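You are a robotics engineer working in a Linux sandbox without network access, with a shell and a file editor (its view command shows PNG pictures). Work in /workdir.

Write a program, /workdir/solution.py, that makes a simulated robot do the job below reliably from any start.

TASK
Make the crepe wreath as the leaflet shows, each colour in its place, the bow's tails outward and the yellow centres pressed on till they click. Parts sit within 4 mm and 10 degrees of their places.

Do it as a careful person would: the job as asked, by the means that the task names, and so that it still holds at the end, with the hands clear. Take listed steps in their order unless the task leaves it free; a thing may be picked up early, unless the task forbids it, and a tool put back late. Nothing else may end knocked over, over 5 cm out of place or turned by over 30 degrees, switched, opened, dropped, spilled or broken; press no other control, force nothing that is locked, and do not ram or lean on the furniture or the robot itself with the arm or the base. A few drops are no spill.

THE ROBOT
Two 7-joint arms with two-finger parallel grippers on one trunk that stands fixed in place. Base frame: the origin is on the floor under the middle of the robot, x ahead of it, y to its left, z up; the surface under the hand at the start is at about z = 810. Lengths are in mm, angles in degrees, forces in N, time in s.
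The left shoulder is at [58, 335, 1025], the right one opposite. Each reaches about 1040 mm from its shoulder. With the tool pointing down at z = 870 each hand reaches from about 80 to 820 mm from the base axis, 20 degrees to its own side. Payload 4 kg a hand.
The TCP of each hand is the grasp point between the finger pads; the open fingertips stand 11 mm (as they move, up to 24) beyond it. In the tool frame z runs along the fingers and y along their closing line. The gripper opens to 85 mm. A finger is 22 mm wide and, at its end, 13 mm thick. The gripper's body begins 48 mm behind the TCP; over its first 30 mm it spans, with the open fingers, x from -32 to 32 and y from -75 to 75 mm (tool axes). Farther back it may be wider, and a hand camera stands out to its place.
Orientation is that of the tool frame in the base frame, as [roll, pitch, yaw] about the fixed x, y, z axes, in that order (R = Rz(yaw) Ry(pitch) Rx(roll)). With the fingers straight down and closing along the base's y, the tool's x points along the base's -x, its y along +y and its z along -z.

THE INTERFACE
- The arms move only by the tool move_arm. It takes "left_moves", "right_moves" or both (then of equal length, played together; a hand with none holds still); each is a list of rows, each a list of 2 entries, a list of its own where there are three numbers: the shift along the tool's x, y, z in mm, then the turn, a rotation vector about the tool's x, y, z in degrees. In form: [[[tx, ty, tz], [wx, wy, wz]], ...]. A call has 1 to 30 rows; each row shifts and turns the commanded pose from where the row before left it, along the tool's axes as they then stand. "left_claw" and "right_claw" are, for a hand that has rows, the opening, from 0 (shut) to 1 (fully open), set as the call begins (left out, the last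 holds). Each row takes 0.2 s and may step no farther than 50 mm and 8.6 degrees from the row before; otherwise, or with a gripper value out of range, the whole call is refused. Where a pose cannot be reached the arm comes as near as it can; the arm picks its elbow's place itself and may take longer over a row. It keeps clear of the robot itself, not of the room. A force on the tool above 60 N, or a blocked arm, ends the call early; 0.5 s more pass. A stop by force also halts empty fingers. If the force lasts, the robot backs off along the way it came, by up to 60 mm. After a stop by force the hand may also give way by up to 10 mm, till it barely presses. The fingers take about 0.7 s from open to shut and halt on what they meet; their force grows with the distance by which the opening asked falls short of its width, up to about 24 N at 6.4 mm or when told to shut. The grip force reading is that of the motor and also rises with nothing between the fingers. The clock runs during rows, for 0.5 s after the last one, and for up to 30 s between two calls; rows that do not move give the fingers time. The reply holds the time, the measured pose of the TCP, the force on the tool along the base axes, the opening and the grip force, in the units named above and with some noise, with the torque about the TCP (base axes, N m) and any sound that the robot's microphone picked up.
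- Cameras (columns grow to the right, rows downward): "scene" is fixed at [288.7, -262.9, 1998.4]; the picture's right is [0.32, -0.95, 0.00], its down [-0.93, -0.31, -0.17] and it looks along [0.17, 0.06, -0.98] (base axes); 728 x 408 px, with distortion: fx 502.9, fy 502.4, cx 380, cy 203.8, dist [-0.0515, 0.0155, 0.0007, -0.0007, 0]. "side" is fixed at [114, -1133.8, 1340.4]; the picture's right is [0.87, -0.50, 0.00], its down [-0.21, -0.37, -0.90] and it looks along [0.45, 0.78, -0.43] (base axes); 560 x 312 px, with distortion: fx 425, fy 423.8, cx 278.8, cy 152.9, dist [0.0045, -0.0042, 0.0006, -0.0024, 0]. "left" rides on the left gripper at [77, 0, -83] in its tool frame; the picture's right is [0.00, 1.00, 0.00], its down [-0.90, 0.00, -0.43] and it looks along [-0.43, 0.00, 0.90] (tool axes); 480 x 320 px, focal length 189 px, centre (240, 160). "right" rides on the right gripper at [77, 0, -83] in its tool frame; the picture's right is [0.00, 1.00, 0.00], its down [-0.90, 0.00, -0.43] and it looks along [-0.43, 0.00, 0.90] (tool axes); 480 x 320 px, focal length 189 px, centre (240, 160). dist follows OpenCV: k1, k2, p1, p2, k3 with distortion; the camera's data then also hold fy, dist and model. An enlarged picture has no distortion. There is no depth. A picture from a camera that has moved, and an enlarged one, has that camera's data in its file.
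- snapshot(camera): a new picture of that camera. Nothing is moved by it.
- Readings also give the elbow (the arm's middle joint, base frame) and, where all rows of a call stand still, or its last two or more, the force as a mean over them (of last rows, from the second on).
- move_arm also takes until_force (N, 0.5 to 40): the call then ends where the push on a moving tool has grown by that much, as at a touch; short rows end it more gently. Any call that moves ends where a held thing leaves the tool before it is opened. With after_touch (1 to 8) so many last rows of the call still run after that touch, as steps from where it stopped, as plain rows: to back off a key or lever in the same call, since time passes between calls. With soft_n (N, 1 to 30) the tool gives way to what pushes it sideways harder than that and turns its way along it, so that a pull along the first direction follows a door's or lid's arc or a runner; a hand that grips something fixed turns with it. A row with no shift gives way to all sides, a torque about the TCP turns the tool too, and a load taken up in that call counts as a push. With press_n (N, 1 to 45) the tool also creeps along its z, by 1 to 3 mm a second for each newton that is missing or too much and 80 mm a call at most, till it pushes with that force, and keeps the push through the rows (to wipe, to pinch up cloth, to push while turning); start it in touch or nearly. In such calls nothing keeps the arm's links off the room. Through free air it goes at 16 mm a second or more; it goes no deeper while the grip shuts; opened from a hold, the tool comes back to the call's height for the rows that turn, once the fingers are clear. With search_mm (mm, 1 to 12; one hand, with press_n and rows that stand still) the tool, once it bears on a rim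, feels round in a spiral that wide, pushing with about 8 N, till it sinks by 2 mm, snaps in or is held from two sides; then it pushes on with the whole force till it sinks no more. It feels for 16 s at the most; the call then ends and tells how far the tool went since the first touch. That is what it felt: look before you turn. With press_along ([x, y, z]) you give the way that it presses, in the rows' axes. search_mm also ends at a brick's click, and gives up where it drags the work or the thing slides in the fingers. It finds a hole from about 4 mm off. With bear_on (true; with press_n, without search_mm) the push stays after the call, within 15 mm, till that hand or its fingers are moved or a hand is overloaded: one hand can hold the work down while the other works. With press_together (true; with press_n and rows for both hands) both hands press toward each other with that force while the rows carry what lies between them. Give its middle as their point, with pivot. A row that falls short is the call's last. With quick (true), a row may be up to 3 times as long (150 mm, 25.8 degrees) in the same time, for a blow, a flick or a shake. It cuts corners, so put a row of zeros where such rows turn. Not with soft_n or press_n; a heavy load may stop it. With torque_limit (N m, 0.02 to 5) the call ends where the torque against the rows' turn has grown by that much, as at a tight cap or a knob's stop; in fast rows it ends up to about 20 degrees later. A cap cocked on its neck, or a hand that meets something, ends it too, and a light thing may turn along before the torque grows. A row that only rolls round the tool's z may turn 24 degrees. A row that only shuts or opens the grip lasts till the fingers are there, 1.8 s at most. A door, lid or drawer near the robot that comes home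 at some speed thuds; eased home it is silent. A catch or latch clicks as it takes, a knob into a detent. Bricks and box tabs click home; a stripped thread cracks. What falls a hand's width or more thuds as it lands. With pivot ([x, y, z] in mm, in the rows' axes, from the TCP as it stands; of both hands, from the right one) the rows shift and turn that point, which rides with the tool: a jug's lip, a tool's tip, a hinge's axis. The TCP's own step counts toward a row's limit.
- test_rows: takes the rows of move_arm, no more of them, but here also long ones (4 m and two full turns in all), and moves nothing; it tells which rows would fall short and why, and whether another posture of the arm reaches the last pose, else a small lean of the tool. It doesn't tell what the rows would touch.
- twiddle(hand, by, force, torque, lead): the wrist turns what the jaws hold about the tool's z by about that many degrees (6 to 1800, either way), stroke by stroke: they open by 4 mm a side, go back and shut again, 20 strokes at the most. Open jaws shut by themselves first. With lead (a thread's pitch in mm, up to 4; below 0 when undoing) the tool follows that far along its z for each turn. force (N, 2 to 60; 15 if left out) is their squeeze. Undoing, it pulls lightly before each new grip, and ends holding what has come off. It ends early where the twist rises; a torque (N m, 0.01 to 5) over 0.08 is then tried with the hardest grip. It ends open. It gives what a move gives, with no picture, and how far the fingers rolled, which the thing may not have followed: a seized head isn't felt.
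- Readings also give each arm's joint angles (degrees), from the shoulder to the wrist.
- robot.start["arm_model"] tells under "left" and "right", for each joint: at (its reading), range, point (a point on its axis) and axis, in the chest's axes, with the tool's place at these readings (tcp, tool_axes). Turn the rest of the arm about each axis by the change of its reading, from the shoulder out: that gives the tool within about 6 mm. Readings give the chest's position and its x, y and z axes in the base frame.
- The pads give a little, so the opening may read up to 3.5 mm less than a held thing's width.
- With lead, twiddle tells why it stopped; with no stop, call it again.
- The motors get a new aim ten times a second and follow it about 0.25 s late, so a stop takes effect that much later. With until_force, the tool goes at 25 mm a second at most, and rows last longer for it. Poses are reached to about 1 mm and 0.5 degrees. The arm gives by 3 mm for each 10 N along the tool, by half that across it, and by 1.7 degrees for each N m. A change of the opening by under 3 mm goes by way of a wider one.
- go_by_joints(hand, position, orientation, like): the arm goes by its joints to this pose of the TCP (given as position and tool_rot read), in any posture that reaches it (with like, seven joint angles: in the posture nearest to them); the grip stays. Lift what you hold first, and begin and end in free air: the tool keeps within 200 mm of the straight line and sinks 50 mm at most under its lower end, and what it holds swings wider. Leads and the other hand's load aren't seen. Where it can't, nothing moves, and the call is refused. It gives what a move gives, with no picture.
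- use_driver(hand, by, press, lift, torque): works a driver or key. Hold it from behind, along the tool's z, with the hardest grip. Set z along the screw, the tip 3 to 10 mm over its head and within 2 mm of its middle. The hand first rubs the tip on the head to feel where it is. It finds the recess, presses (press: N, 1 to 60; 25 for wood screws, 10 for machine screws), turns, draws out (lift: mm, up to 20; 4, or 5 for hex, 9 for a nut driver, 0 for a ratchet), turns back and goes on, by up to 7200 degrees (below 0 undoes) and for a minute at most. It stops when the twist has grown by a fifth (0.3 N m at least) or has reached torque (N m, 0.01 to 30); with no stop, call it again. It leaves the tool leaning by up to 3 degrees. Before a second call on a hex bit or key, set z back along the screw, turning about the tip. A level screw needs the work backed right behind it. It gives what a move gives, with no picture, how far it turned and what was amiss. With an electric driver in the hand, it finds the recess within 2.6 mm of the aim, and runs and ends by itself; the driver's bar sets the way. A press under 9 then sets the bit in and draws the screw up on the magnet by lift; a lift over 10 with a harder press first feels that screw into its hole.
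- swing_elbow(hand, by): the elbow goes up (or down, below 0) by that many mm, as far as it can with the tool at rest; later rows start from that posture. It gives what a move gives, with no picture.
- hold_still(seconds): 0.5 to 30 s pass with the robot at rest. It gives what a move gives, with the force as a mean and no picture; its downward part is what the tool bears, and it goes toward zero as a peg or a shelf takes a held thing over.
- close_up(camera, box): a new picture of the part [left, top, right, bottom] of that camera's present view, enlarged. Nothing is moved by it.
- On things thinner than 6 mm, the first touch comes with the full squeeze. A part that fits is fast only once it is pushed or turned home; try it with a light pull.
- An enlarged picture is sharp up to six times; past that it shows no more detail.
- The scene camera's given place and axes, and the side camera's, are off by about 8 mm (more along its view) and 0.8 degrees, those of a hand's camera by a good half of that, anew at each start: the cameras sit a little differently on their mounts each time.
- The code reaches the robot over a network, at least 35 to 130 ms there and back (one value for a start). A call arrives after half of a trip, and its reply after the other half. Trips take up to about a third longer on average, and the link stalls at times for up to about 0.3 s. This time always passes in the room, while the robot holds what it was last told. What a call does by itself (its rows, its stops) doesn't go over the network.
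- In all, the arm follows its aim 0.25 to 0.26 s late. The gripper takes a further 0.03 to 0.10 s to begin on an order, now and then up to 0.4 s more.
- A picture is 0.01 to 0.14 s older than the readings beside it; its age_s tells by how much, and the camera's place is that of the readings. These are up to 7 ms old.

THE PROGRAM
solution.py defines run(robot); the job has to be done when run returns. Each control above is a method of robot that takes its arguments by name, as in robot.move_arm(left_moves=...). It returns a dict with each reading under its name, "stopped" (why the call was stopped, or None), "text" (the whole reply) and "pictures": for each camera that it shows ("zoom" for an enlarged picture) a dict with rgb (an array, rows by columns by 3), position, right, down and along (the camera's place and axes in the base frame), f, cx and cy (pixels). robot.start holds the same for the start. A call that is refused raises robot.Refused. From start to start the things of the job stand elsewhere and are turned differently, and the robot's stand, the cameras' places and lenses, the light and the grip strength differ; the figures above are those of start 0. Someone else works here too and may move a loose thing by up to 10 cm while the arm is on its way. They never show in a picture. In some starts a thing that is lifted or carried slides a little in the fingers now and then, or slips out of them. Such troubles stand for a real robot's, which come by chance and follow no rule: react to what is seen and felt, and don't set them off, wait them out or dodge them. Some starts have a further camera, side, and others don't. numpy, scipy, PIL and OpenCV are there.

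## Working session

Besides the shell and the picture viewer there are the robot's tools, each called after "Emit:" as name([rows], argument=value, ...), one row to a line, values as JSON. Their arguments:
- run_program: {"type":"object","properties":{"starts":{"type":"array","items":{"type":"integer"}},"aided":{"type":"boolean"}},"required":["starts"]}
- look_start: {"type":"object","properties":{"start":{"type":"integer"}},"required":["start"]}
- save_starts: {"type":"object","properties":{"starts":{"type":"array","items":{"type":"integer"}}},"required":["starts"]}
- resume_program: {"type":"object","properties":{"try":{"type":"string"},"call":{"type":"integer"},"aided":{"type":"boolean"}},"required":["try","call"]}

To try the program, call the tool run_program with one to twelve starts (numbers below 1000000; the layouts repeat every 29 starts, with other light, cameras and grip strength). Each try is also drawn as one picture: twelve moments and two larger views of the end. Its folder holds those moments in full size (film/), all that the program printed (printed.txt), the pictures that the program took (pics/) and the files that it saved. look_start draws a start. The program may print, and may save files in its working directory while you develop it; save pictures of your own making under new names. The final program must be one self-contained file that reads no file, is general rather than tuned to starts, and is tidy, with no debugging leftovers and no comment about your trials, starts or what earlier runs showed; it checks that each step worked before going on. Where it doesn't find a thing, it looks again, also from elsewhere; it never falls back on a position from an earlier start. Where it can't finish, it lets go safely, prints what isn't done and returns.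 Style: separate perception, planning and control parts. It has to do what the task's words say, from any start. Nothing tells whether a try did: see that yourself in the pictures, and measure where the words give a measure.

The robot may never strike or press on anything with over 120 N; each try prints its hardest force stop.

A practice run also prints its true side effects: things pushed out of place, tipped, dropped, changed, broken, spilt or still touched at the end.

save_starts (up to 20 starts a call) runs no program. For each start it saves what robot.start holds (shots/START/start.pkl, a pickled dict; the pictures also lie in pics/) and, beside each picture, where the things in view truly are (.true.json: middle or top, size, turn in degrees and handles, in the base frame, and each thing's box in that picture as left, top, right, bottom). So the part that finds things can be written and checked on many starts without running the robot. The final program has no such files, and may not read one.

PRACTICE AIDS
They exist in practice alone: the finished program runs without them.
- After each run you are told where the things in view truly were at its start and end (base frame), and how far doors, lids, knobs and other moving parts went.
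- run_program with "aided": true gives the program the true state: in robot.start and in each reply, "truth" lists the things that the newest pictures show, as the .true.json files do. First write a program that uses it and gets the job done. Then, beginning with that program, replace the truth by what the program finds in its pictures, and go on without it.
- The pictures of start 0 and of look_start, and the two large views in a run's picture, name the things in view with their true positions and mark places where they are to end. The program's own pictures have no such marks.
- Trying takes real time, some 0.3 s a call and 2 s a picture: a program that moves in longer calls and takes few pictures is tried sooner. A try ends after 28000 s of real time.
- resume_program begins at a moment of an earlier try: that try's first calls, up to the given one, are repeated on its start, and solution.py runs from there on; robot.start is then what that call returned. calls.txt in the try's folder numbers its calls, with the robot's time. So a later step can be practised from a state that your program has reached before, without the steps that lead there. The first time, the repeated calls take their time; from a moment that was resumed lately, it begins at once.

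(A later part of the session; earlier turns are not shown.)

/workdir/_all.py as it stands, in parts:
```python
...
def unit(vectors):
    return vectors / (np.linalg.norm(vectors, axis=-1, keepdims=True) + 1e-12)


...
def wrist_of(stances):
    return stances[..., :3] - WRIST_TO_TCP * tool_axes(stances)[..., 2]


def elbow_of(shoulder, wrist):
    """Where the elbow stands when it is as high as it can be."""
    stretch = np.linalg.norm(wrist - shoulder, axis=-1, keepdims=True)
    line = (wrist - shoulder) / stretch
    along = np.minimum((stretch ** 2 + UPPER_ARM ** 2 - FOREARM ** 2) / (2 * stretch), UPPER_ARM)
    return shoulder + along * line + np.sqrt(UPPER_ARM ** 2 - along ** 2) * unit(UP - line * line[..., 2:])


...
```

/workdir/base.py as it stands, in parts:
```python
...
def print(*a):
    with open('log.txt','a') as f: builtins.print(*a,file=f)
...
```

Emit:
run_program(starts=[0,7,13,18,22,23])

```text
start 0: the program ran to its end; ended at 1781 s after 751 calls; force stops 0; side effects: none; picture: runs/018_start0/film.png
truly, at the start (base frame, mm): wreath ring middle [544.0, -205.0, 832.0], turned -92.0 degrees; leaf pair middle [280.0, -340.0, 814.0], turned 81.0 degrees; pink crepe bloom middle [511.0, 8.0, 816.0], turned -102.0 degrees; leaf pair middle [450.0, -421.0, 814.0], turned -138.0 degrees; white crepe bloom middle [511.0, 144.0, 816.0], turned -83.0 degrees; leaf pair middle [719.0, -736.0, 814.0], turned -5.0 degrees; orange crepe bloom middle [666.0, 148.0, 816.0], turned -82.0 degrees; leaf pair middle [657.0, -570.0, 814.0], turned -53.0 degrees; pink crepe bloom middle [582.0, 239.0, 816.0], turned 3.0 degrees; leaf pair middle [811.0, -496.0, 814.0], turned 117.0 degrees; white crepe bloom middle [634.0, 45.0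, 816.0], turned -4.0 degrees; leaf pair middle [537.0, -556.0, 814.0], turned -111.0 degrees; orange crepe bloom middle [357.0, -77.0, 816.0], turned 90.0 degrees; crepe bow middle [580.0, -425.0, 820.0], turned -173.0 degrees; small flower centre middle [311.0, 188.0, 817.0], turned -7.0 degrees; small flower centre middle [374.0, 88.0, 817.0], turned -105.0 degrees
truly, at the end (base frame, mm): wreath ring middle [545.0, -205.0, 832.0], turned -92.0 degrees; leaf pair middle [571.0, -108.0, 828.0], turned 71.0 degrees; pink crepe bloom middle [480.0, -281.0, 839.0], turned -137.0 degrees; leaf pair middle [480.0, -281.0, 828.0], turned -129.0 degrees; white crepe bloom middle [564.0, -303.0, 839.0], turned -138.0 degrees; leaf pair middle [485.0, -125.0, 828.0], turned 127.0 degrees; orange crepe bloom middle [486.0, -126.0, 839.0], turned -93.0 degrees; leaf pair middle [634.0, -251.0, 828.0], turned -28.0 degrees; pink crepe bloom middle [637.0, -165.0, 839.0], turned -46.0 degrees; leaf pair middle [637.0, -165.0, 828.0], turned -156.0 degrees; white crepe bloom middle [571.0, -109.0, 839.0], turned -6.0 degrees; leaf pair middle [564.0, -303.0, 828.0], turned -79.0 degrees; orange crepe bloom middle [634.0, -252.0, 839.0], turned 41.0 degrees; crepe bow middle [425.0, -202.0, 834.0], turned 178.0 degrees; small flower centre middle [480.0, -282.0, 853.0], turned -67.0 degrees; small flower centre middle [374.0, 88.0, 817.0], turned -105.0 degrees
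Gave up: the yellow centre could not be gripped as it lies. Not done: yellow centre on peg 2, yellow centre on peg 3, yellow centre on peg 4, yellow centre on peg 5, yellow centre on peg 6
dev: mounted 14 real 2312 cpu 673 A; 105:the bow slipped; A; 184:the bow slipped; 208:the right arm fell short; 287:the bow is not where it was; A; 875:the yellow centre slipped; 935:the yellow centre left no room for the fingers; A; 1176:the yellow centre slipped; 1247:the yellow centre left no room for the fingers; 1313:the yellow centre could not be gripped as it lies; 1377:the yellow centre could not be gripped as it lies; 1405:locate; 1467:the yellow centre could not be gripped as it lies; 1534:the yellow centre could not be gripped as it lies; 1590:the yellow centre could not be gripped as it lies; 1650:the yellow centre could not be gripped as it lies; 1713:the yellow centre could not be gripped as it lies; 1774:the yellow centre could not be gripped as it lies

start 7: the program ran to its end; ended at 192 s after 107 calls; force stops 0; side effects: wreath bow is still touched; picture: runs/018_start7/film.png
truly, at the start (base frame, mm): wreath ring middle [571.0, -280.0, 832.0], turned -176.0 degrees; leaf pair middle [360.0, -405.0, 814.0], turned 171.0 degrees; pink crepe bloom middle [414.0, -80.0, 816.0], turned -107.0 degrees; leaf pair middle [237.0, -633.0, 814.0], turned -2.0 degrees; white crepe bloom middle [499.0, 271.0, 816.0], turned -73.0 degrees; leaf pair middle [519.0, -497.0, 814.0], turned -74.0 degrees; orange crepe bloom middle [619.0, 257.0, 816.0], turned 168.0 degrees; leaf pair middle [353.0, -550.0, 814.0], turned 23.0 degrees; pink crepe bloom middle [497.0, 160.0, 816.0], turned -106.0 degrees; leaf pair middle [627.0, -510.0, 814.0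], turned 175.0 degrees; white crepe bloom middle [540.0, -49.0, 816.0], turned -36.0 degrees; leaf pair middle [406.0, -698.0, 814.0], turned 25.0 degrees; orange crepe bloom middle [354.0, -249.0, 816.0], turned 174.0 degrees; crepe bow middle [765.0, -544.0, 820.0], turned -161.0 degrees; small flower centre middle [534.0, 59.0, 817.0], turned 155.0 degrees; small flower centre middle [677.0, 56.0, 817.0], turned 63.0 degrees
truly, at the end (base frame, mm): wreath ring middle [571.0, -280.0, 832.0], turned -176.0 degrees; leaf pair middle [360.0, -405.0, 814.0], turned 171.0 degrees; pink crepe bloom middle [414.0, -80.0, 816.0], turned -107.0 degrees; leaf pair middle [237.0, -633.0, 814.0], turned -2.0 degrees; white crepe bloom middle [499.0, 271.0, 816.0], turned -73.0 degrees; leaf pair middle [519.0, -497.0, 814.0], turned -74.0 degrees; orange crepe bloom middle [619.0, 257.0, 816.0], turned 168.0 degrees; leaf pair middle [353.0, -550.0, 814.0], turned 23.0 degrees; pink crepe bloom middle [497.0, 160.0, 816.0], turned -106.0 degrees; leaf pair middle [627.0, -510.0, 814.0], turned 175.0 degrees; white crepe bloom middle [540.0, -49.0, 816.0], turned -36.0 degrees; leaf pair middle [406.0, -698.0, 814.0], turned 25.0 degrees; orange crepe bloom middle [354.0, -249.0, 816.0], turned 174.0 degrees; crepe bow middle [502.0, -506.0, 891.0], turned 119.0 degrees; small flower centre middle [534.0, 59.0, 817.0], turned 155.0 degrees; small flower centre middle [677.0, 56.0, 817.0], turned 63.0 degrees
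Gave up: the right arm fell short. Not done: bow on peg 0, leaf pair on peg 1, leaf pair on peg 2, leaf pair on peg 3, leaf pair on peg 4, leaf pair on peg 5, leaf pair on peg 6, pink bloom on peg 1, white bloom on peg 2, orange bloom on peg 3, pink bloom on peg 4, white bloom on peg 5, orange bloom on peg 6, yellow centre on peg 1, yellow centre on peg 2, yellow centre on peg 3, yellow centre on peg 4, yellow centre on peg 5, yellow centre on peg 6
dev: mounted 0 real 351 cpu 88 A; 105:the bow slipped; 150:the right arm fell short; 154:the right arm fell short; 158:the right arm fell short; 163:the right arm fell short; 167:the right arm fell short; 171:the right arm fell short; 176:the right arm fell short; 180:the right arm fell short; 184:the right arm fell short; 188:the right arm fell short; 190:the right arm fell short; 192:the right arm fell short

start 13: the program ran to its end; ended at 3298 s after 1285 calls; force stops 0; side effects: none; picture: runs/018_start13/film.png
truly, at the start (base frame, mm): wreath ring middle [598.0, -246.0, 832.0], turned -88.0 degrees; leaf pair middle [539.0, -569.0, 814.0], turned 94.0 degrees; pink crepe bloom middle [553.0, -51.0, 816.0], turned 103.0 degrees; leaf pair middle [670.0, -536.0, 814.0], turned -141.0 degrees; white crepe bloom middle [638.0, 266.0, 816.0], turned 51.0 degrees; leaf pair middle [713.0, -685.0, 814.0], turned -62.0 degrees; orange crepe bloom middle [364.0, -43.0, 816.0], turned 135.0 degrees; leaf pair middle [400.0, -536.0, 814.0], turned 169.0 degrees; pink crepe bloom middle [658.0, 97.0, 816.0], turned 80.0 degrees; leaf pair middle [304.0, -646.0, 814.0], turned 85.0 degrees; white crepe bloom middle [661.0, -17.0, 816.0], turned -20.0 degrees; leaf pair middle [538.0, -693.0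, 814.0], turned -133.0 degrees; orange crepe bloom middle [423.0, -145.0, 816.0], turned 89.0 degrees; crepe bow middle [802.0, -526.0, 820.0], turned 99.0 degrees; small flower centre middle [460.0, -67.0, 817.0], turned -89.0 degrees; small flower centre middle [497.0, 35.0, 817.0], turned -64.0 degrees
truly, at the end (base frame, mm): wreath ring middle [599.0, -246.0, 832.0], turned -89.0 degrees; leaf pair middle [624.0, -342.0, 828.0], turned 104.0 degrees; pink crepe bloom middle [538.0, -326.0, 839.0], turned 93.0 degrees; leaf pair middle [688.0, -200.0, 828.0], turned -154.0 degrees; white crepe bloom middle [618.0, -148.0, 839.0], turned 1.0 degrees; leaf pair middle [535.0, -169.0, 828.0], turned -50.0 degrees; orange crepe bloom middle [535.0, -169.0, 839.0], turned 91.0 degrees; leaf pair middle [538.0, -326.0, 828.0], turned -130.0 degrees; pink crepe bloom middle [688.0, -200.0, 839.0], turned 43.0 degrees; leaf pair middle [690.0, -287.0, 828.0], turned 157.0 degrees; white crepe bloom middle [623.0, -342.0, 839.0], turned -43.0 degrees; leaf pair middle [618.0, -147.0, 828.0], turned -100.0 degrees; orange crepe bloom middle [690.0, -287.0, 839.0], turned 93.0 degrees; crepe bow middle [479.0, -249.0, 834.0], turned -178.0 degrees; small flower centre middle [623.0, -343.0, 853.0], turned -119.0 degrees; small flower centre middle [535.0, -169.0, 853.0], turned -46.0 degrees
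dev: mounted 19 real 3810 cpu 1240 A; 106:the bow slipped; 141:the bow could not be gripped as it lies; A; 215:the bow slipped; 348:sight_load; 704:sight_load; A; 869:the yellow centre slipped; A; 1008:the yellow centre slipped; A; 1167:the yellow centre slipped; 1229:the yellow centre left no room for the fingers; 1298:the yellow centre left no room for the fingers; A; 1503:the yellow centre slipped; A; 1897:the yellow centre slipped; 2776:the yellow centre slipped; A; 3064:the yellow centre slipped; 3092:locate; 3127:locate; 3161:locate

start 18: the program ran to its end; ended at 2298 s after 1012 calls; force stops 0; side effects: wreath bloom2 is still touched; picture: runs/018_start18/film.png
truly, at the start (base frame, mm): wreath ring middle [566.0, -176.0, 832.0], turned -171.0 degrees; leaf pair middle [443.0, -462.0, 814.0], turned -99.0 degrees; pink crepe bloom middle [528.0, 43.0, 816.0], turned 83.0 degrees; leaf pair middle [846.0, -582.0, 814.0], turned 76.0 degrees; white crepe bloom middle [623.0, 235.0, 816.0], turned -13.0 degrees; leaf pair middle [552.0, -399.0, 814.0], turned -95.0 degrees; orange crepe bloom middle [507.0, 256.0, 816.0], turned 156.0 degrees; leaf pair middle [459.0, -651.0, 814.0], turned 11.0 degrees; pink crepe bloom middle [510.0, 371.0, 816.0], turned 25.0 degrees; leaf pair middle [616.0, -664.0, 814.0], turned -116.0 degrees; white crepe bloom middle [349.0, 104.0, 816.0], turned 1.0 degrees; leaf pair middle [315.0, -397.0, 814.0], turned 39.0 degrees; orange crepe bloom middle [299.0, -96.0, 816.0], turned -128.0 degrees; crepe bow middle [661.0, -408.0, 820.0], turned -170.0 degrees; small flower centre middle [423.0, 54.0, 817.0], turned 105.0 degrees; small flower centre middle [458.0, 111.0, 817.0], turned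 -53.0 degrees
truly, at the end (base frame, mm): wreath ring middle [565.0, -176.0, 832.0], turned -172.0 degrees; leaf pair middle [621.0, -259.0, 828.0], turned -58.0 degrees; pink crepe bloom middle [620.0, -259.0, 839.0], turned 53.0 degrees; leaf pair middle [633.0, -103.0, 828.0], turned 47.0 degrees; white crepe bloom middle [664.0, -185.0, 839.0], turned -37.0 degrees; leaf pair middle [478.0, -126.0, 828.0], turned -31.0 degrees; orange crepe bloom middle [601.0, -65.0, 882.0], turned 150.0 degrees; leaf pair middle [471.0, -212.0, 828.0], turned 21.0 degrees; pink crepe bloom middle [478.0, -126.0, 839.0], turned -37.0 degrees; leaf pair middle [534.0, -272.0, 828.0], turned -107.0 degrees; white crepe bloom middle [471.0, -212.0, 839.0], turned -38.0 degrees; leaf pair middle [664.0, -184.0, 828.0], turned 176.0 degrees; orange crepe bloom middle [534.0, -271.0, 839.0], turned -172.0 degrees; crepe bow middle [548.0, -57.0, 834.0], turned 95.0 degrees; small flower centre middle [621.0, -259.0, 853.0], turned 113.0 degrees; small flower centre middle [471.0, -212.0, 853.0], turned -135.0 degrees
Gave up: the right arm fell short. Not done: orange bloom on peg 6, yellow centre on peg 6
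dev: mounted 17 real 2932 cpu 906 A; 111:the bow slipped; A; 182:the bow slipped; 255:the fingers missed the bow; A; 839:the yellow centre slipped; 907:the yellow centre could not be gripped as it lies; A; 1070:the yellow centre slipped; 1136:the yellow centre could not be gripped as it lies; 1208:the yellow centre could not be gripped as it lies; 1274:the yellow centre left no room for the fingers; A; 1510:the yellow centre slipped; A; 1648:the yellow centre slipped; A; 1781:the yellow centre slipped; 1847:the yellow centre left no room for the fingers; 1880:locate; A; 2030:the yellow centre slipped; 2092:sight_peg; 2106:sight_peg; 2119:sight_peg; 2133:sight_peg; 2146:sight_peg; 2150:inspect; 2160:inspect; 2171:inspect; 2182:the orange bloom does not sit right; 2249:the right arm fell short; 2254:the right arm fell short; 2258:the right arm fell short; 2263:the right arm fell short; 2267:the right arm fell short; 2272:t

start 22: the program ran to its end; ended at 1660 s after 701 calls; force stops 0; side effects: none; picture: runs/018_start22/film.png
truly, at the start (base frame, mm): wreath ring middle [550.0, -244.0, 832.0], turned -89.0 degrees; leaf pair middle [391.0, -557.0, 814.0], turned 19.0 degrees; pink crepe bloom middle [333.0, -236.0, 816.0], turned 120.0 degrees; leaf pair middle [508.0, -451.0, 814.0], turned -84.0 degrees; white crepe bloom middle [336.0, -76.0, 816.0], turned -167.0 degrees; leaf pair middle [563.0, -444.0, 814.0], turned -86.0 degrees; orange crepe bloom middle [720.0, 187.0, 816.0], turned 161.0 degrees; leaf pair middle [471.0, -679.0, 814.0], turned -141.0 degrees; pink crepe bloom middle [391.0, 187.0, 816.0], turned -108.0 degrees; leaf pair middle [783.0, -768.0, 814.0], turned -21.0 degrees; white crepe bloom middle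 [543.0, 79.0, 816.0], turned 27.0 degrees; leaf pair middle [315.0, -392.0, 814.0], turned -123.0 degrees; orange crepe bloom middle [500.0, -35.0, 816.0], turned -93.0 degrees; crepe bow middle [669.0, -510.0, 820.0], turned -115.0 degrees; small flower centre middle [594.0, -46.0, 817.0], turned -155.0 degrees; small flower centre middle [665.0, -45.0, 817.0], turned -49.0 degrees
truly, at the end (base frame, mm): wreath ring middle [549.0, -243.0, 832.0], turned -89.0 degrees; leaf pair middle [488.0, -323.0, 828.0], turned 53.0 degrees; pink crepe bloom middle [638.0, -198.0, 839.0], turned 92.0 degrees; leaf pair middle [574.0, -340.0, 828.0], turned -76.0 degrees; white crepe bloom middle [573.0, -340.0, 839.0], turned 137.0 degrees; leaf pair middle [640.0, -284.0, 828.0], turned -25.0 degrees; orange crepe bloom middle [485.0, -167.0, 839.0], turned 137.0 degrees; leaf pair middle [638.0, -198.0, 828.0], turned -153.0 degrees; pink crepe bloom middle [488.0, -323.0, 839.0], turned -179.0 degrees; leaf pair middle [484.0, -167.0, 828.0], turned -49.0 degrees; white crepe bloom middle [568.0, -145.0, 839.0], turned 1.0 degrees; leaf pair middle [569.0, -145.0, 828.0], turned -101.0 degrees; orange crepe bloom middle [640.0, -285.0, 839.0], turned -134.0 degrees; crepe bow middle [429.0, -247.0, 834.0], turned -177.0 degrees; small flower centre middle [488.0, -323.0, 853.0], turned -159.0 degrees; small flower centre middle [536.0, -302.0, 817.0], turned -163.0 degrees
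Gave up: the yellow centre left no room for the fingers. Not done: yellow centre on peg 3, yellow centre on peg 4, yellow centre on peg 5, yellow centre on peg 6
dev: mounted 15 real 2236 cpu 696 A; 106:the bow slipped; A; 180:the bow slipped; A; 744:the yellow centre slipped; A; 883:the yellow centre slipped; A; 1020:the yellow centre slipped; 1086:the yellow centre left no room for the fingers; 1150:the yellow centre left no room for the fingers; 1230:the yellow centre left no room for the fingers; 1296:the yellow centre left no room for the fingers; 1363:the yellow centre left no room for the fingers; 1443:the yellow centre left no room for the fingers; 1511:the yellow centre left no room for the fingers; 1574:the yellow centre left no room for the fingers; 1654:the yellow centre left no room for the fingers

start 23: the program ran to its end; ended at 3556 s after 1259 calls; force stops 0; side effects: none; picture: runs/018_start23/film.png
truly, at the start (base frame, mm): wreath ring middle [608.0, -200.0, 832.0], turned -90.0 degrees; leaf pair middle [607.0, -748.0, 814.0], turned 167.0 degrees; pink crepe bloom middle [603.0, 61.0, 816.0], turned -99.0 degrees; leaf pair middle [406.0, -163.0, 814.0], turned 94.0 degrees; white crepe bloom middle [494.0, 130.0, 816.0], turned 174.0 degrees; leaf pair middle [640.0, -461.0, 814.0], turned 117.0 degrees; orange crepe bloom middle [821.0, 125.0, 816.0], turned 106.0 degrees; leaf pair middle [334.0, -231.0, 814.0], turned 81.0 degrees; pink crepe bloom middle [769.0, 308.0, 816.0], turned -60.0 degrees; leaf pair middle [414.0, -616.0, 814.0], turned 109.0 degrees; white crepe bloom middle [711.0, -10.0, 816.0], turned 71.0 degrees; leaf pair middle [635.0, -647.0, 814.0], turned -150.0 degrees; orange crepe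 bloom middle [499.0, 29.0, 816.0], turned -67.0 degrees; crepe bow middle [870.0, -627.0, 820.0], turned 68.0 degrees; small flower centre middle [727.0, 99.0, 817.0], turned -124.0 degrees; small flower centre middle [463.0, 208.0, 817.0], turned -153.0 degrees
truly, at the end (base frame, mm): wreath ring middle [612.0, -195.0, 832.0], turned -88.0 degrees; leaf pair middle [701.0, -150.0, 828.0], turned -153.0 degrees; pink crepe bloom middle [551.0, -275.0, 839.0], turned -134.0 degrees; leaf pair middle [632.0, -97.0, 828.0], turned 79.0 degrees; white crepe bloom middle [636.0, -292.0, 839.0], turned 135.0 degrees; leaf pair middle [637.0, -292.0, 828.0], turned 102.0 degrees; orange crepe bloom middle [547.0, -119.0, 839.0], turned 96.0 degrees; leaf pair middle [548.0, -119.0, 828.0], turned 131.0 degrees; pink crepe bloom middle [701.0, -149.0, 839.0], turned -89.0 degrees; leaf pair middle [704.0, -236.0, 828.0], turned 154.0 degrees; white crepe bloom middle [632.0, -97.0, 839.0], turned 46.0 degrees; leaf pair middle [552.0, -275.0, 828.0], turned -125.0 degrees; orange crepe bloom middle [703.0, -236.0, 839.0], turned -92.0 degrees; crepe bow middle [492.0, -199.0, 834.0], turned -176.0 degrees; small flower centre middle [477.0, -170.0, 817.0], turned -91.0 degrees; small flower centre middle [701.0, -149.0, 853.0], turned -30.0 degrees
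Gave up: the right arm fell short. Not done: yellow centre on peg 6
dev: mounted 18 real 4356 cpu 1736 A; 107:the bow slipped; A; 179:the bow slipped; 362:sight_load; 715:sight_load; A; 767:the yellow centre slipped; A; 986:the yellow centre slipped; 1799:the yellow centre slipped; A; 1899:the yellow centre slipped; A; 2031:the yellow centre slipped; A; 2183:the yellow centre slipped; 2215:locate; 2249:locate; 2284:the right arm fell short; 2437:the yellow centre is not where it was; 2467:locate; 2501:locate; 2536:locate; 2568:the right arm fell short; 2677:the yellow centre is not where it was; 2704:locate; 2735:locate; 2771:locate; 2804:the right arm fell short; 2912:the yellow centre is not where it was; 2942:locate; 2980:locate; 3018:locate; 3053:the right arm fell short; 3162:the yellow centre is not where it was; 3192:locate; 3228:locate; 3268:locate; 3304:the right arm fell short; 3413:the yellow centre is not where it was; 3443:locate; 3479:locate; 3516:locate; 3551:the right arm
```

```bash
cd /workdir; awk '$1>=128 && $1<=160' runs/018_start7/log.txt | cut -c1-260 | tail -24; echo; awk '$1>=2225 && $1<=2260' runs/018_start18/log.txt | cut -c1-260 | tail -20; echo;  awk '$1>=2270 && $1<=2290' runs/018_start23/log.txt | cut -c1-260 | tail -8;echo;  awk '$1>=200 && $1<=212' runs/018_start0/log.txt | cut -c1-260 | tail -12
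```

```text
143 < take_fallen right
143 > set_down (right right) 
145       #66 move r 4  [ 435.7 -274.7  923.5   15.5   -7.9] F [0.1, -0.6, -1.0] w 18.4 j [-145  -28 -138  101  -17   65   28] 
148       #67 move r 18  [ 498.5 -517.7  919.7  -61.4  -14.9] F [0.2, 0.0, 0.9] w 18.4 j [-175  -67  -86   76  -65  112   13] 
150       #68 move r 3  [ 498.5 -517.5  919.9  -61.4  -14.9] F [-0.6, -0.3, 0.5] w 18.4 j [-175  -67  -86   76  -65  112   13] 
150 SETBACK set_down the right arm fell short
150 > recover () 
150       #69 move l 2  [ 290.1  498.7 1141.7   14.9   -0.2] F [0.9, 0.0, -0.6] w 85.2 j [15 -7 44 93  5 91 14] 
152       #70 move r 2  [ 498.5 -517.5  919.8  -61.4  -14.9] F [0.5, -0.1, -0.1] w 18.4 j [-175  -67  -86   76  -65  112   13] 
152 > set_down (right right) 
153       #71 move r 8  [ 499.4 -517.9  919.6  -61.4  -14.9] F [0.0, 0.8, -0.2] w 18.4 j [-175  -67  -86   76  -65  112   13] 
154       #72 move r 3  [ 499.4 -517.9  919.6  -61.4  -14.9] F [0.2, 0.0, -0.5] w 18.4 j [-175  -67  -86   76  -65  112   13] 
154 SETBACK set_down the right arm fell short
154 > recover () 
155       #73 move l 2  [ 290.1  498.7 1141.7   14.9   -0.2] F [-0.1, 0.2, -0.2] w 85.2 j [15 -7 44 93  5 91 14] 
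156       #74 move r 2  [ 499.3 -517.9  919.6  -61.4  -14.9] F [0.1, 0.2, -0.2] w 18.4 j [-175  -67  -86   76  -65  112   13] 
156 > set_down (right right) 
157       #75 move r 8  [ 500.6 -517.2  919.9  -61.4  -14.9] F [0.6, -0.3, 0.1] w 18.4 j [-175  -67  -86   76  -65  112   13] 
158       #76 move r 3  [ 500.5 -517.2  919.9  -61.4  -14.9] F [0.3, 0.5, 0.3] w 18.4 j [-175  -67  -86   76  -65  112   13] 
158 SETBACK set_down the right arm fell short
158 > recover () 
159       #77 move l 2  [ 290.1  498.7 1141.7   14.9   -0.2] F [0.0, 0.7, -0.7] w 85.2 j [15 -7 44 93  5 91 14] 
160       #78 move r 2  [ 500.5 -517.2  919.9  -61.4  -14.9] F [0.5, 0.0, -0.4] w 18.4 j [-175  -67  -86   76  -65  112   13] 
160 > set_down (right right) 

2249       #969 move r 3  [616.  -83.3 907.   46.2   0.2] F [-0.4, -0.7, 0.5] w 15.7 j [175 -67  97  62  66  93 -10] 
2249 SETBACK set_down the right arm fell short
2249 > recover () 
2250       #970 move l 2  [ 291.1  499.3 1140.9   15.1   -0.2] F [-0.4, 0.2, -0.1] w 0.2 j [-16  -4  18  93   1  91  19] 
2251       #971 move r 2  [616.  -83.3 907.   46.2   0.2] F [0.6, 0.7, -0.3] w 15.7 j [175 -67  97  62  66  93 -10] 
2251 > set_down (right right) 
2253       #972 move r 7  [608.2 -76.4 906.2  45.7   0.6] F [-0.7, -0.2, -0.1] w 15.7 j [175 -70  91  64  72  96 -14] 
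2254       #973 move r 3  [608.2 -76.4 906.3  45.7   0.6] F [-0.8, 0.4, 0.1] w 15.7 j [175 -70  91  64  72  96 -14] 
2254 SETBACK set_down the right arm fell short
2254 > recover () 
2255       #974 move l 2  [ 291.1  499.3 1140.9   15.1   -0.2] F [0.4, 0.3, -0.4] w 0.2 j [-16  -4  18  93   1  91  19] 
2256       #975 move r 2  [608.2 -76.4 906.3  45.7   0.6] F [0.5, 0.3, -0.2] w 15.7 j [175 -70  91  64  72  96 -14] 
2256 > set_down (right right) 
2257       #976 move r 6  [607.6 -75.3 906.4  45.7   0.7] F [-0.1, 0.8, 0.1] w 15.7 j [175 -70  91  64  72  96 -14] 
2258       #977 move r 3  [607.7 -75.4 906.5  45.7   0.7] F [0.1, -0.2, 0.2] w 15.7 j [175 -70  91  64  72  96 -14] 
2258 SETBACK set_down the right arm fell short
2258 > recover () 
2259       #978 move l 2  [ 291.   499.3 1140.9   15.1   -0.2] F [-0.1, -0.1, -0.3] w 0.2 j [-16  -4  18  93   1  91  19] 
2260       #979 move r 2  [607.7 -75.4 906.5  45.7   0.7] F [-0.5, 0.3, 0.1] w 15.7 j [175 -70  91  64  72  96 -14] 
2260 > set_down (right right) 

2283       #925 move r 16  [ 536.3 -121.1  995.9  -51.2   19.9] F [0.6, -0.1, 1.1] w 85.2 j [ 175  -54   94   81   70  103 -125] 
2284       #926 move r 3  [ 536.3 -121.4  995.7  -51.    20. ] F [0.1, -0.1, 0.8] w 85.2 j [ 175  -54   94   81   70  103 -125] 
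2284 SETBACK locate the right arm fell short
2284 > recover () 
2285       #927 move l 2  [ 291.8  501.5 1140.5   15.1    0. ] F [-0.7, -0.6, 0.0] w 32.2 j [ 71 -34  59  94  30 103 -24] 
2286       #928 move r 2  [ 536.3 -121.4  995.6  -51.    20. ] F [0.4, 0.9, -0.2] w 85.2 j [ 175  -54   94   81   70  103 -125] 
2286 > advance (yellow centre 5) 
2290       #929 move r 16  [ 287.5 -498.8 1140.7  -15.4   -0.2] F [0.3, -0.3, 0.8] w 85.2 j [ 82 -45  51  94  37 113 -40] 

202       #98 move r 9  [ 581.7 -266.6 1021.4   60.    32.1] F [-0.8, 0.6, 0.0] w 32.7 j [123 -46  96  93  28  55  35] 
202    v039 find_strays [[595.1 -92.  825. ]]
202 > locate (bow [595.1 -92.  825. ]) 
207       #100 move r 11  [511.3 -25.6 997.9   2.9  20.7] F [-1.0, -0.7, 0.7] w 32.7 j [175 -48  94  91  69  82 -82] 
208       #101 move r 3  [511.1 -25.8 997.9   2.9  20.7] F [0.0, 0.0, 0.1] w 32.7 j [175 -48  94  91  69  82 -82] 
208 SETBACK locate the right arm fell short
208 > recover () 
209       #102 move l 2  [ 286.7  497.5 1143.7   15.     0.1] F [0.2, -0.4, -0.2] w 32.9 j [ 0 -6 31 93  3 91 16] 
210       #103 move r 2  [511.1 -25.8 997.9   2.9  20.7] F [-0.9, 0.3, -0.6] w 32.7 j [175 -48  94  91  69  82 -82] 
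210 > advance (bow 0) 
```

```bash
cd /workdir; cat > wind.py <<'E'
from dev import *
import re
SH={'l':np.array([58,335,1025.]),'r':np.array([58,-335,1025.])}
def fwd(h,st):
    w=wrist_of(st);e=elbow_of(SH[h],w)-SH[h];d=unit((w-SH[h])*[1,1,0]);return np.degrees(np.arctan2((e*d).sum(-1),e[...,2]))
pat=re.compile(r'#(\d+) (\w+) (\w) (\d+) .*?\[([^\]]*)\] F .* j \[([^\]]*)\]')
def rows(f):
    for l in open(f):
        m=pat.search(l)
        if m: yield int(m[1]),m[2],m[3],np.array(m[5].split(),float),np.array(m[6].split(),float)
if __name__=='__main__':
  for f in sorted(sum([glob.glob(f'runs/{r}_start*/log.txt') for r in sys.argv[1:]],[])):
    hist={'l':[],'r':[]};n=0
    for r in rows(f):
        H=hist[r[2]]
        if H and np.linalg.norm(H[-1][3]-r[3])<15: continue
        H.append(r)
        if len(H)>4 and abs(r[4][[0,2]]).max()>125 and abs(H[-2][4][[0,2]]).max()<=125:
            n+=1
            if n<3: print(f[5:-8],r[2],' -> '.join('%s f%.0f j%s'%(x[3].astype(int),fwd(x[2],x[3]),x[4][:3].astype(int)) for x in H[-4:]))
    if n: print('   total',n)
E
python wind.py 014 015 016 018 | sed 's/\[ */[/g; s/  */ /g' | cut -c1-250
```

```text
014_start28 r [348 -150 1190 0 15] f-4 j[-80 -41 -48] -> [459 -540 1189 -15 31] f-3 j[-110 -4 -68] -> [466 -312 1027 0 20] f2 j[-106 -19 -86] -> [609 -454 907 75 0] f41 j[-172 -47 -133]
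 total 1
014_start49 l [804 472 1000 14 32] f43 j[13 50 54] -> [810 311 1038 0 32] f41 j[23 47 54] -> [423 53 1189 0 35] f3 j[125 28 110] -> [456 54 1190 0 56] f2 j[132 38 116]
014_start49 l [449 473 1189 14 31] f-8 j[118 10 155] -> [288 500 1139 14 0] f-4 j[105 5 151] -> [479 151 1191 0 35] f-1 j[112 29 119] -> [507 153 1190 0 56] f-5 j[121 36 126]
 total 3
015_start3 r [367 -256 901 -58 16] f13 j[86 28 79] -> [368 -255 884 -58 16] f16 j[83 29 75] -> [368 -256 925 -58 16] f11 j[90 26 83] -> [316 -115 1026 15 20] f-6 j[157 17 127]
 total 1
016_start7 r [503 -396 1027 15 20] f9 j[-50 12 -42] -> [293 -319 1047 -14 19] f-23 j[-52 -32 -30] -> [330 -155 993 0 19] f-3 j[-57 -33 -65] -> [501 -328 995 90 20] f23 j[-163 -30 -128]
016_start7 r [330 -155 993 0 19] f-3 j[-57 -33 -65] -> [501 -328 995 90 20] f23 j[-163 -30 -128] -> [303 -260 995 -30 20] f-10 j[-81 -57 -44] -> [419 -232 904 -4 -15] f29 j[-127 -53 -98]
 total 3
018_start0 r [289 -502 1138 -15 0] f-4 j[63 -29 61] -> [383 -148 1001 14 31] f-5 j[67 -7 24] -> [581 -266 1021 60 32] f23 j[123 -46 96] -> [511 -25 997 2 20] f24 j[175 -48 94]
018_start0 r [382 -149 1000 14 32] f-5 j[-63 -37 -62] -> [290 -502 1140 -14 0] f-4 j[-87 -3 -45] -> [313 188 904 60 0] f44 j[-92 -53 -121] -> [308 188 836 60 0] f48 j[-103 -49 -151]
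 total 2
018_start13 r [457 -340 1003 0 31] f-3 j[-40 -3 -35] -> [374 -484 1021 15 32] f-3 j[-31 -3 19] -> [415 -187 973 -30 31] f10 j[-75 -34 -91] -> [535 -425 995 75 20] f28 j[-175 -36 -125]
018_start13 r [415 -187 973 -30 31] f10 j[-75 -34 -91] -> [535 -425 995 75 20] f28 j[-175 -36 -125] -> [363 -342 996 -30 20] f-7 j[-99 -46 -53] -> [477 -319 898 17 0] f25 j[-135 -46 -102]
 total 10
018_start18 r [516 -351 994 60 19] f19 j[-21 19 -7] -> [425 -130 994 -15 20] f11 j[74 11 39] -> [358 -298 973 60 31] f1 j[77 -32 77] -> [495 -250 924 -65 7] f25 j[166 -28 141]
018_start18 r [588 -149 894 75 54] f43 j[-38 56 -52] -> [396 -208 999 44 32] f-5 j[-56 -6 -50] -> [514 -64 1046 -14 20] f22 j[-99 -46 -89] -> [581 -252 996 44 20] f22 j[-145 -32 -121]
 total 5
018_start22 r [514 -409 1003 44 32] f17 j[-34 17 -5] -> [386 -204 1020 0 32] f-8 j[-42 -21 -56] -> [559 -185 994 -60 20] f30 j[-117 -48 -102] -> [442 -385 995 0 19] f2 j[-136 -5 -116]
018_start22 r [559 -185 994 -60 20] f30 j[-117 -48 -102] -> [442 -385 995 0 19] f2 j[-136 -5 -116] -> [436 -196 972 -14 31] f7 j[-78 -25 -93] -> [535 -301 911 -15 8] f26 j[-139 -37 -119]
 total 5
018_start23 r [411 -130 843 30 0] f29 j[28 28 -1] -> [411 -130 898 30 0] f23 j[27 23 -2] -> [440 -302 969 59 43] f15 j[-78 31 -67] -> [272 -121 1046 44 19] f-14 j[-133 14 -173]
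018_start23 r [519 -191 994 104 20] f28 j[-153 -32 -138] -> [350 -223 995 15 19] f-9 j[-56 -21 -55] -> [309 -68 995 14 19] f2 j[-54 -36 -72] -> [423 -129 902 -60 -32] f32 j[-134 -51 -108]
 total 9
018_start7 r [498 -395 1028 15 20] f8 j[-44 10 -33] -> [338 -336 1047 -30 19] f-14 j[-46 -21 -39] -> [369 -174 995 -15 20] f1 j[-64 -17 -85] -> [536 -342 994 105 20] f31 j[-169 -37 -132]
018_start7 r [369 -174 995 -15 20] f1 j[-64 -17 -85] -> [536 -342 994 105 20] f31 j[-169 -37 -132] -> [346 -356 994 0 20] f-13 j[-87 -26 -48] -> [434 -274 921 15 -7] f24 j[-128 -43 -103]
 total 2
```

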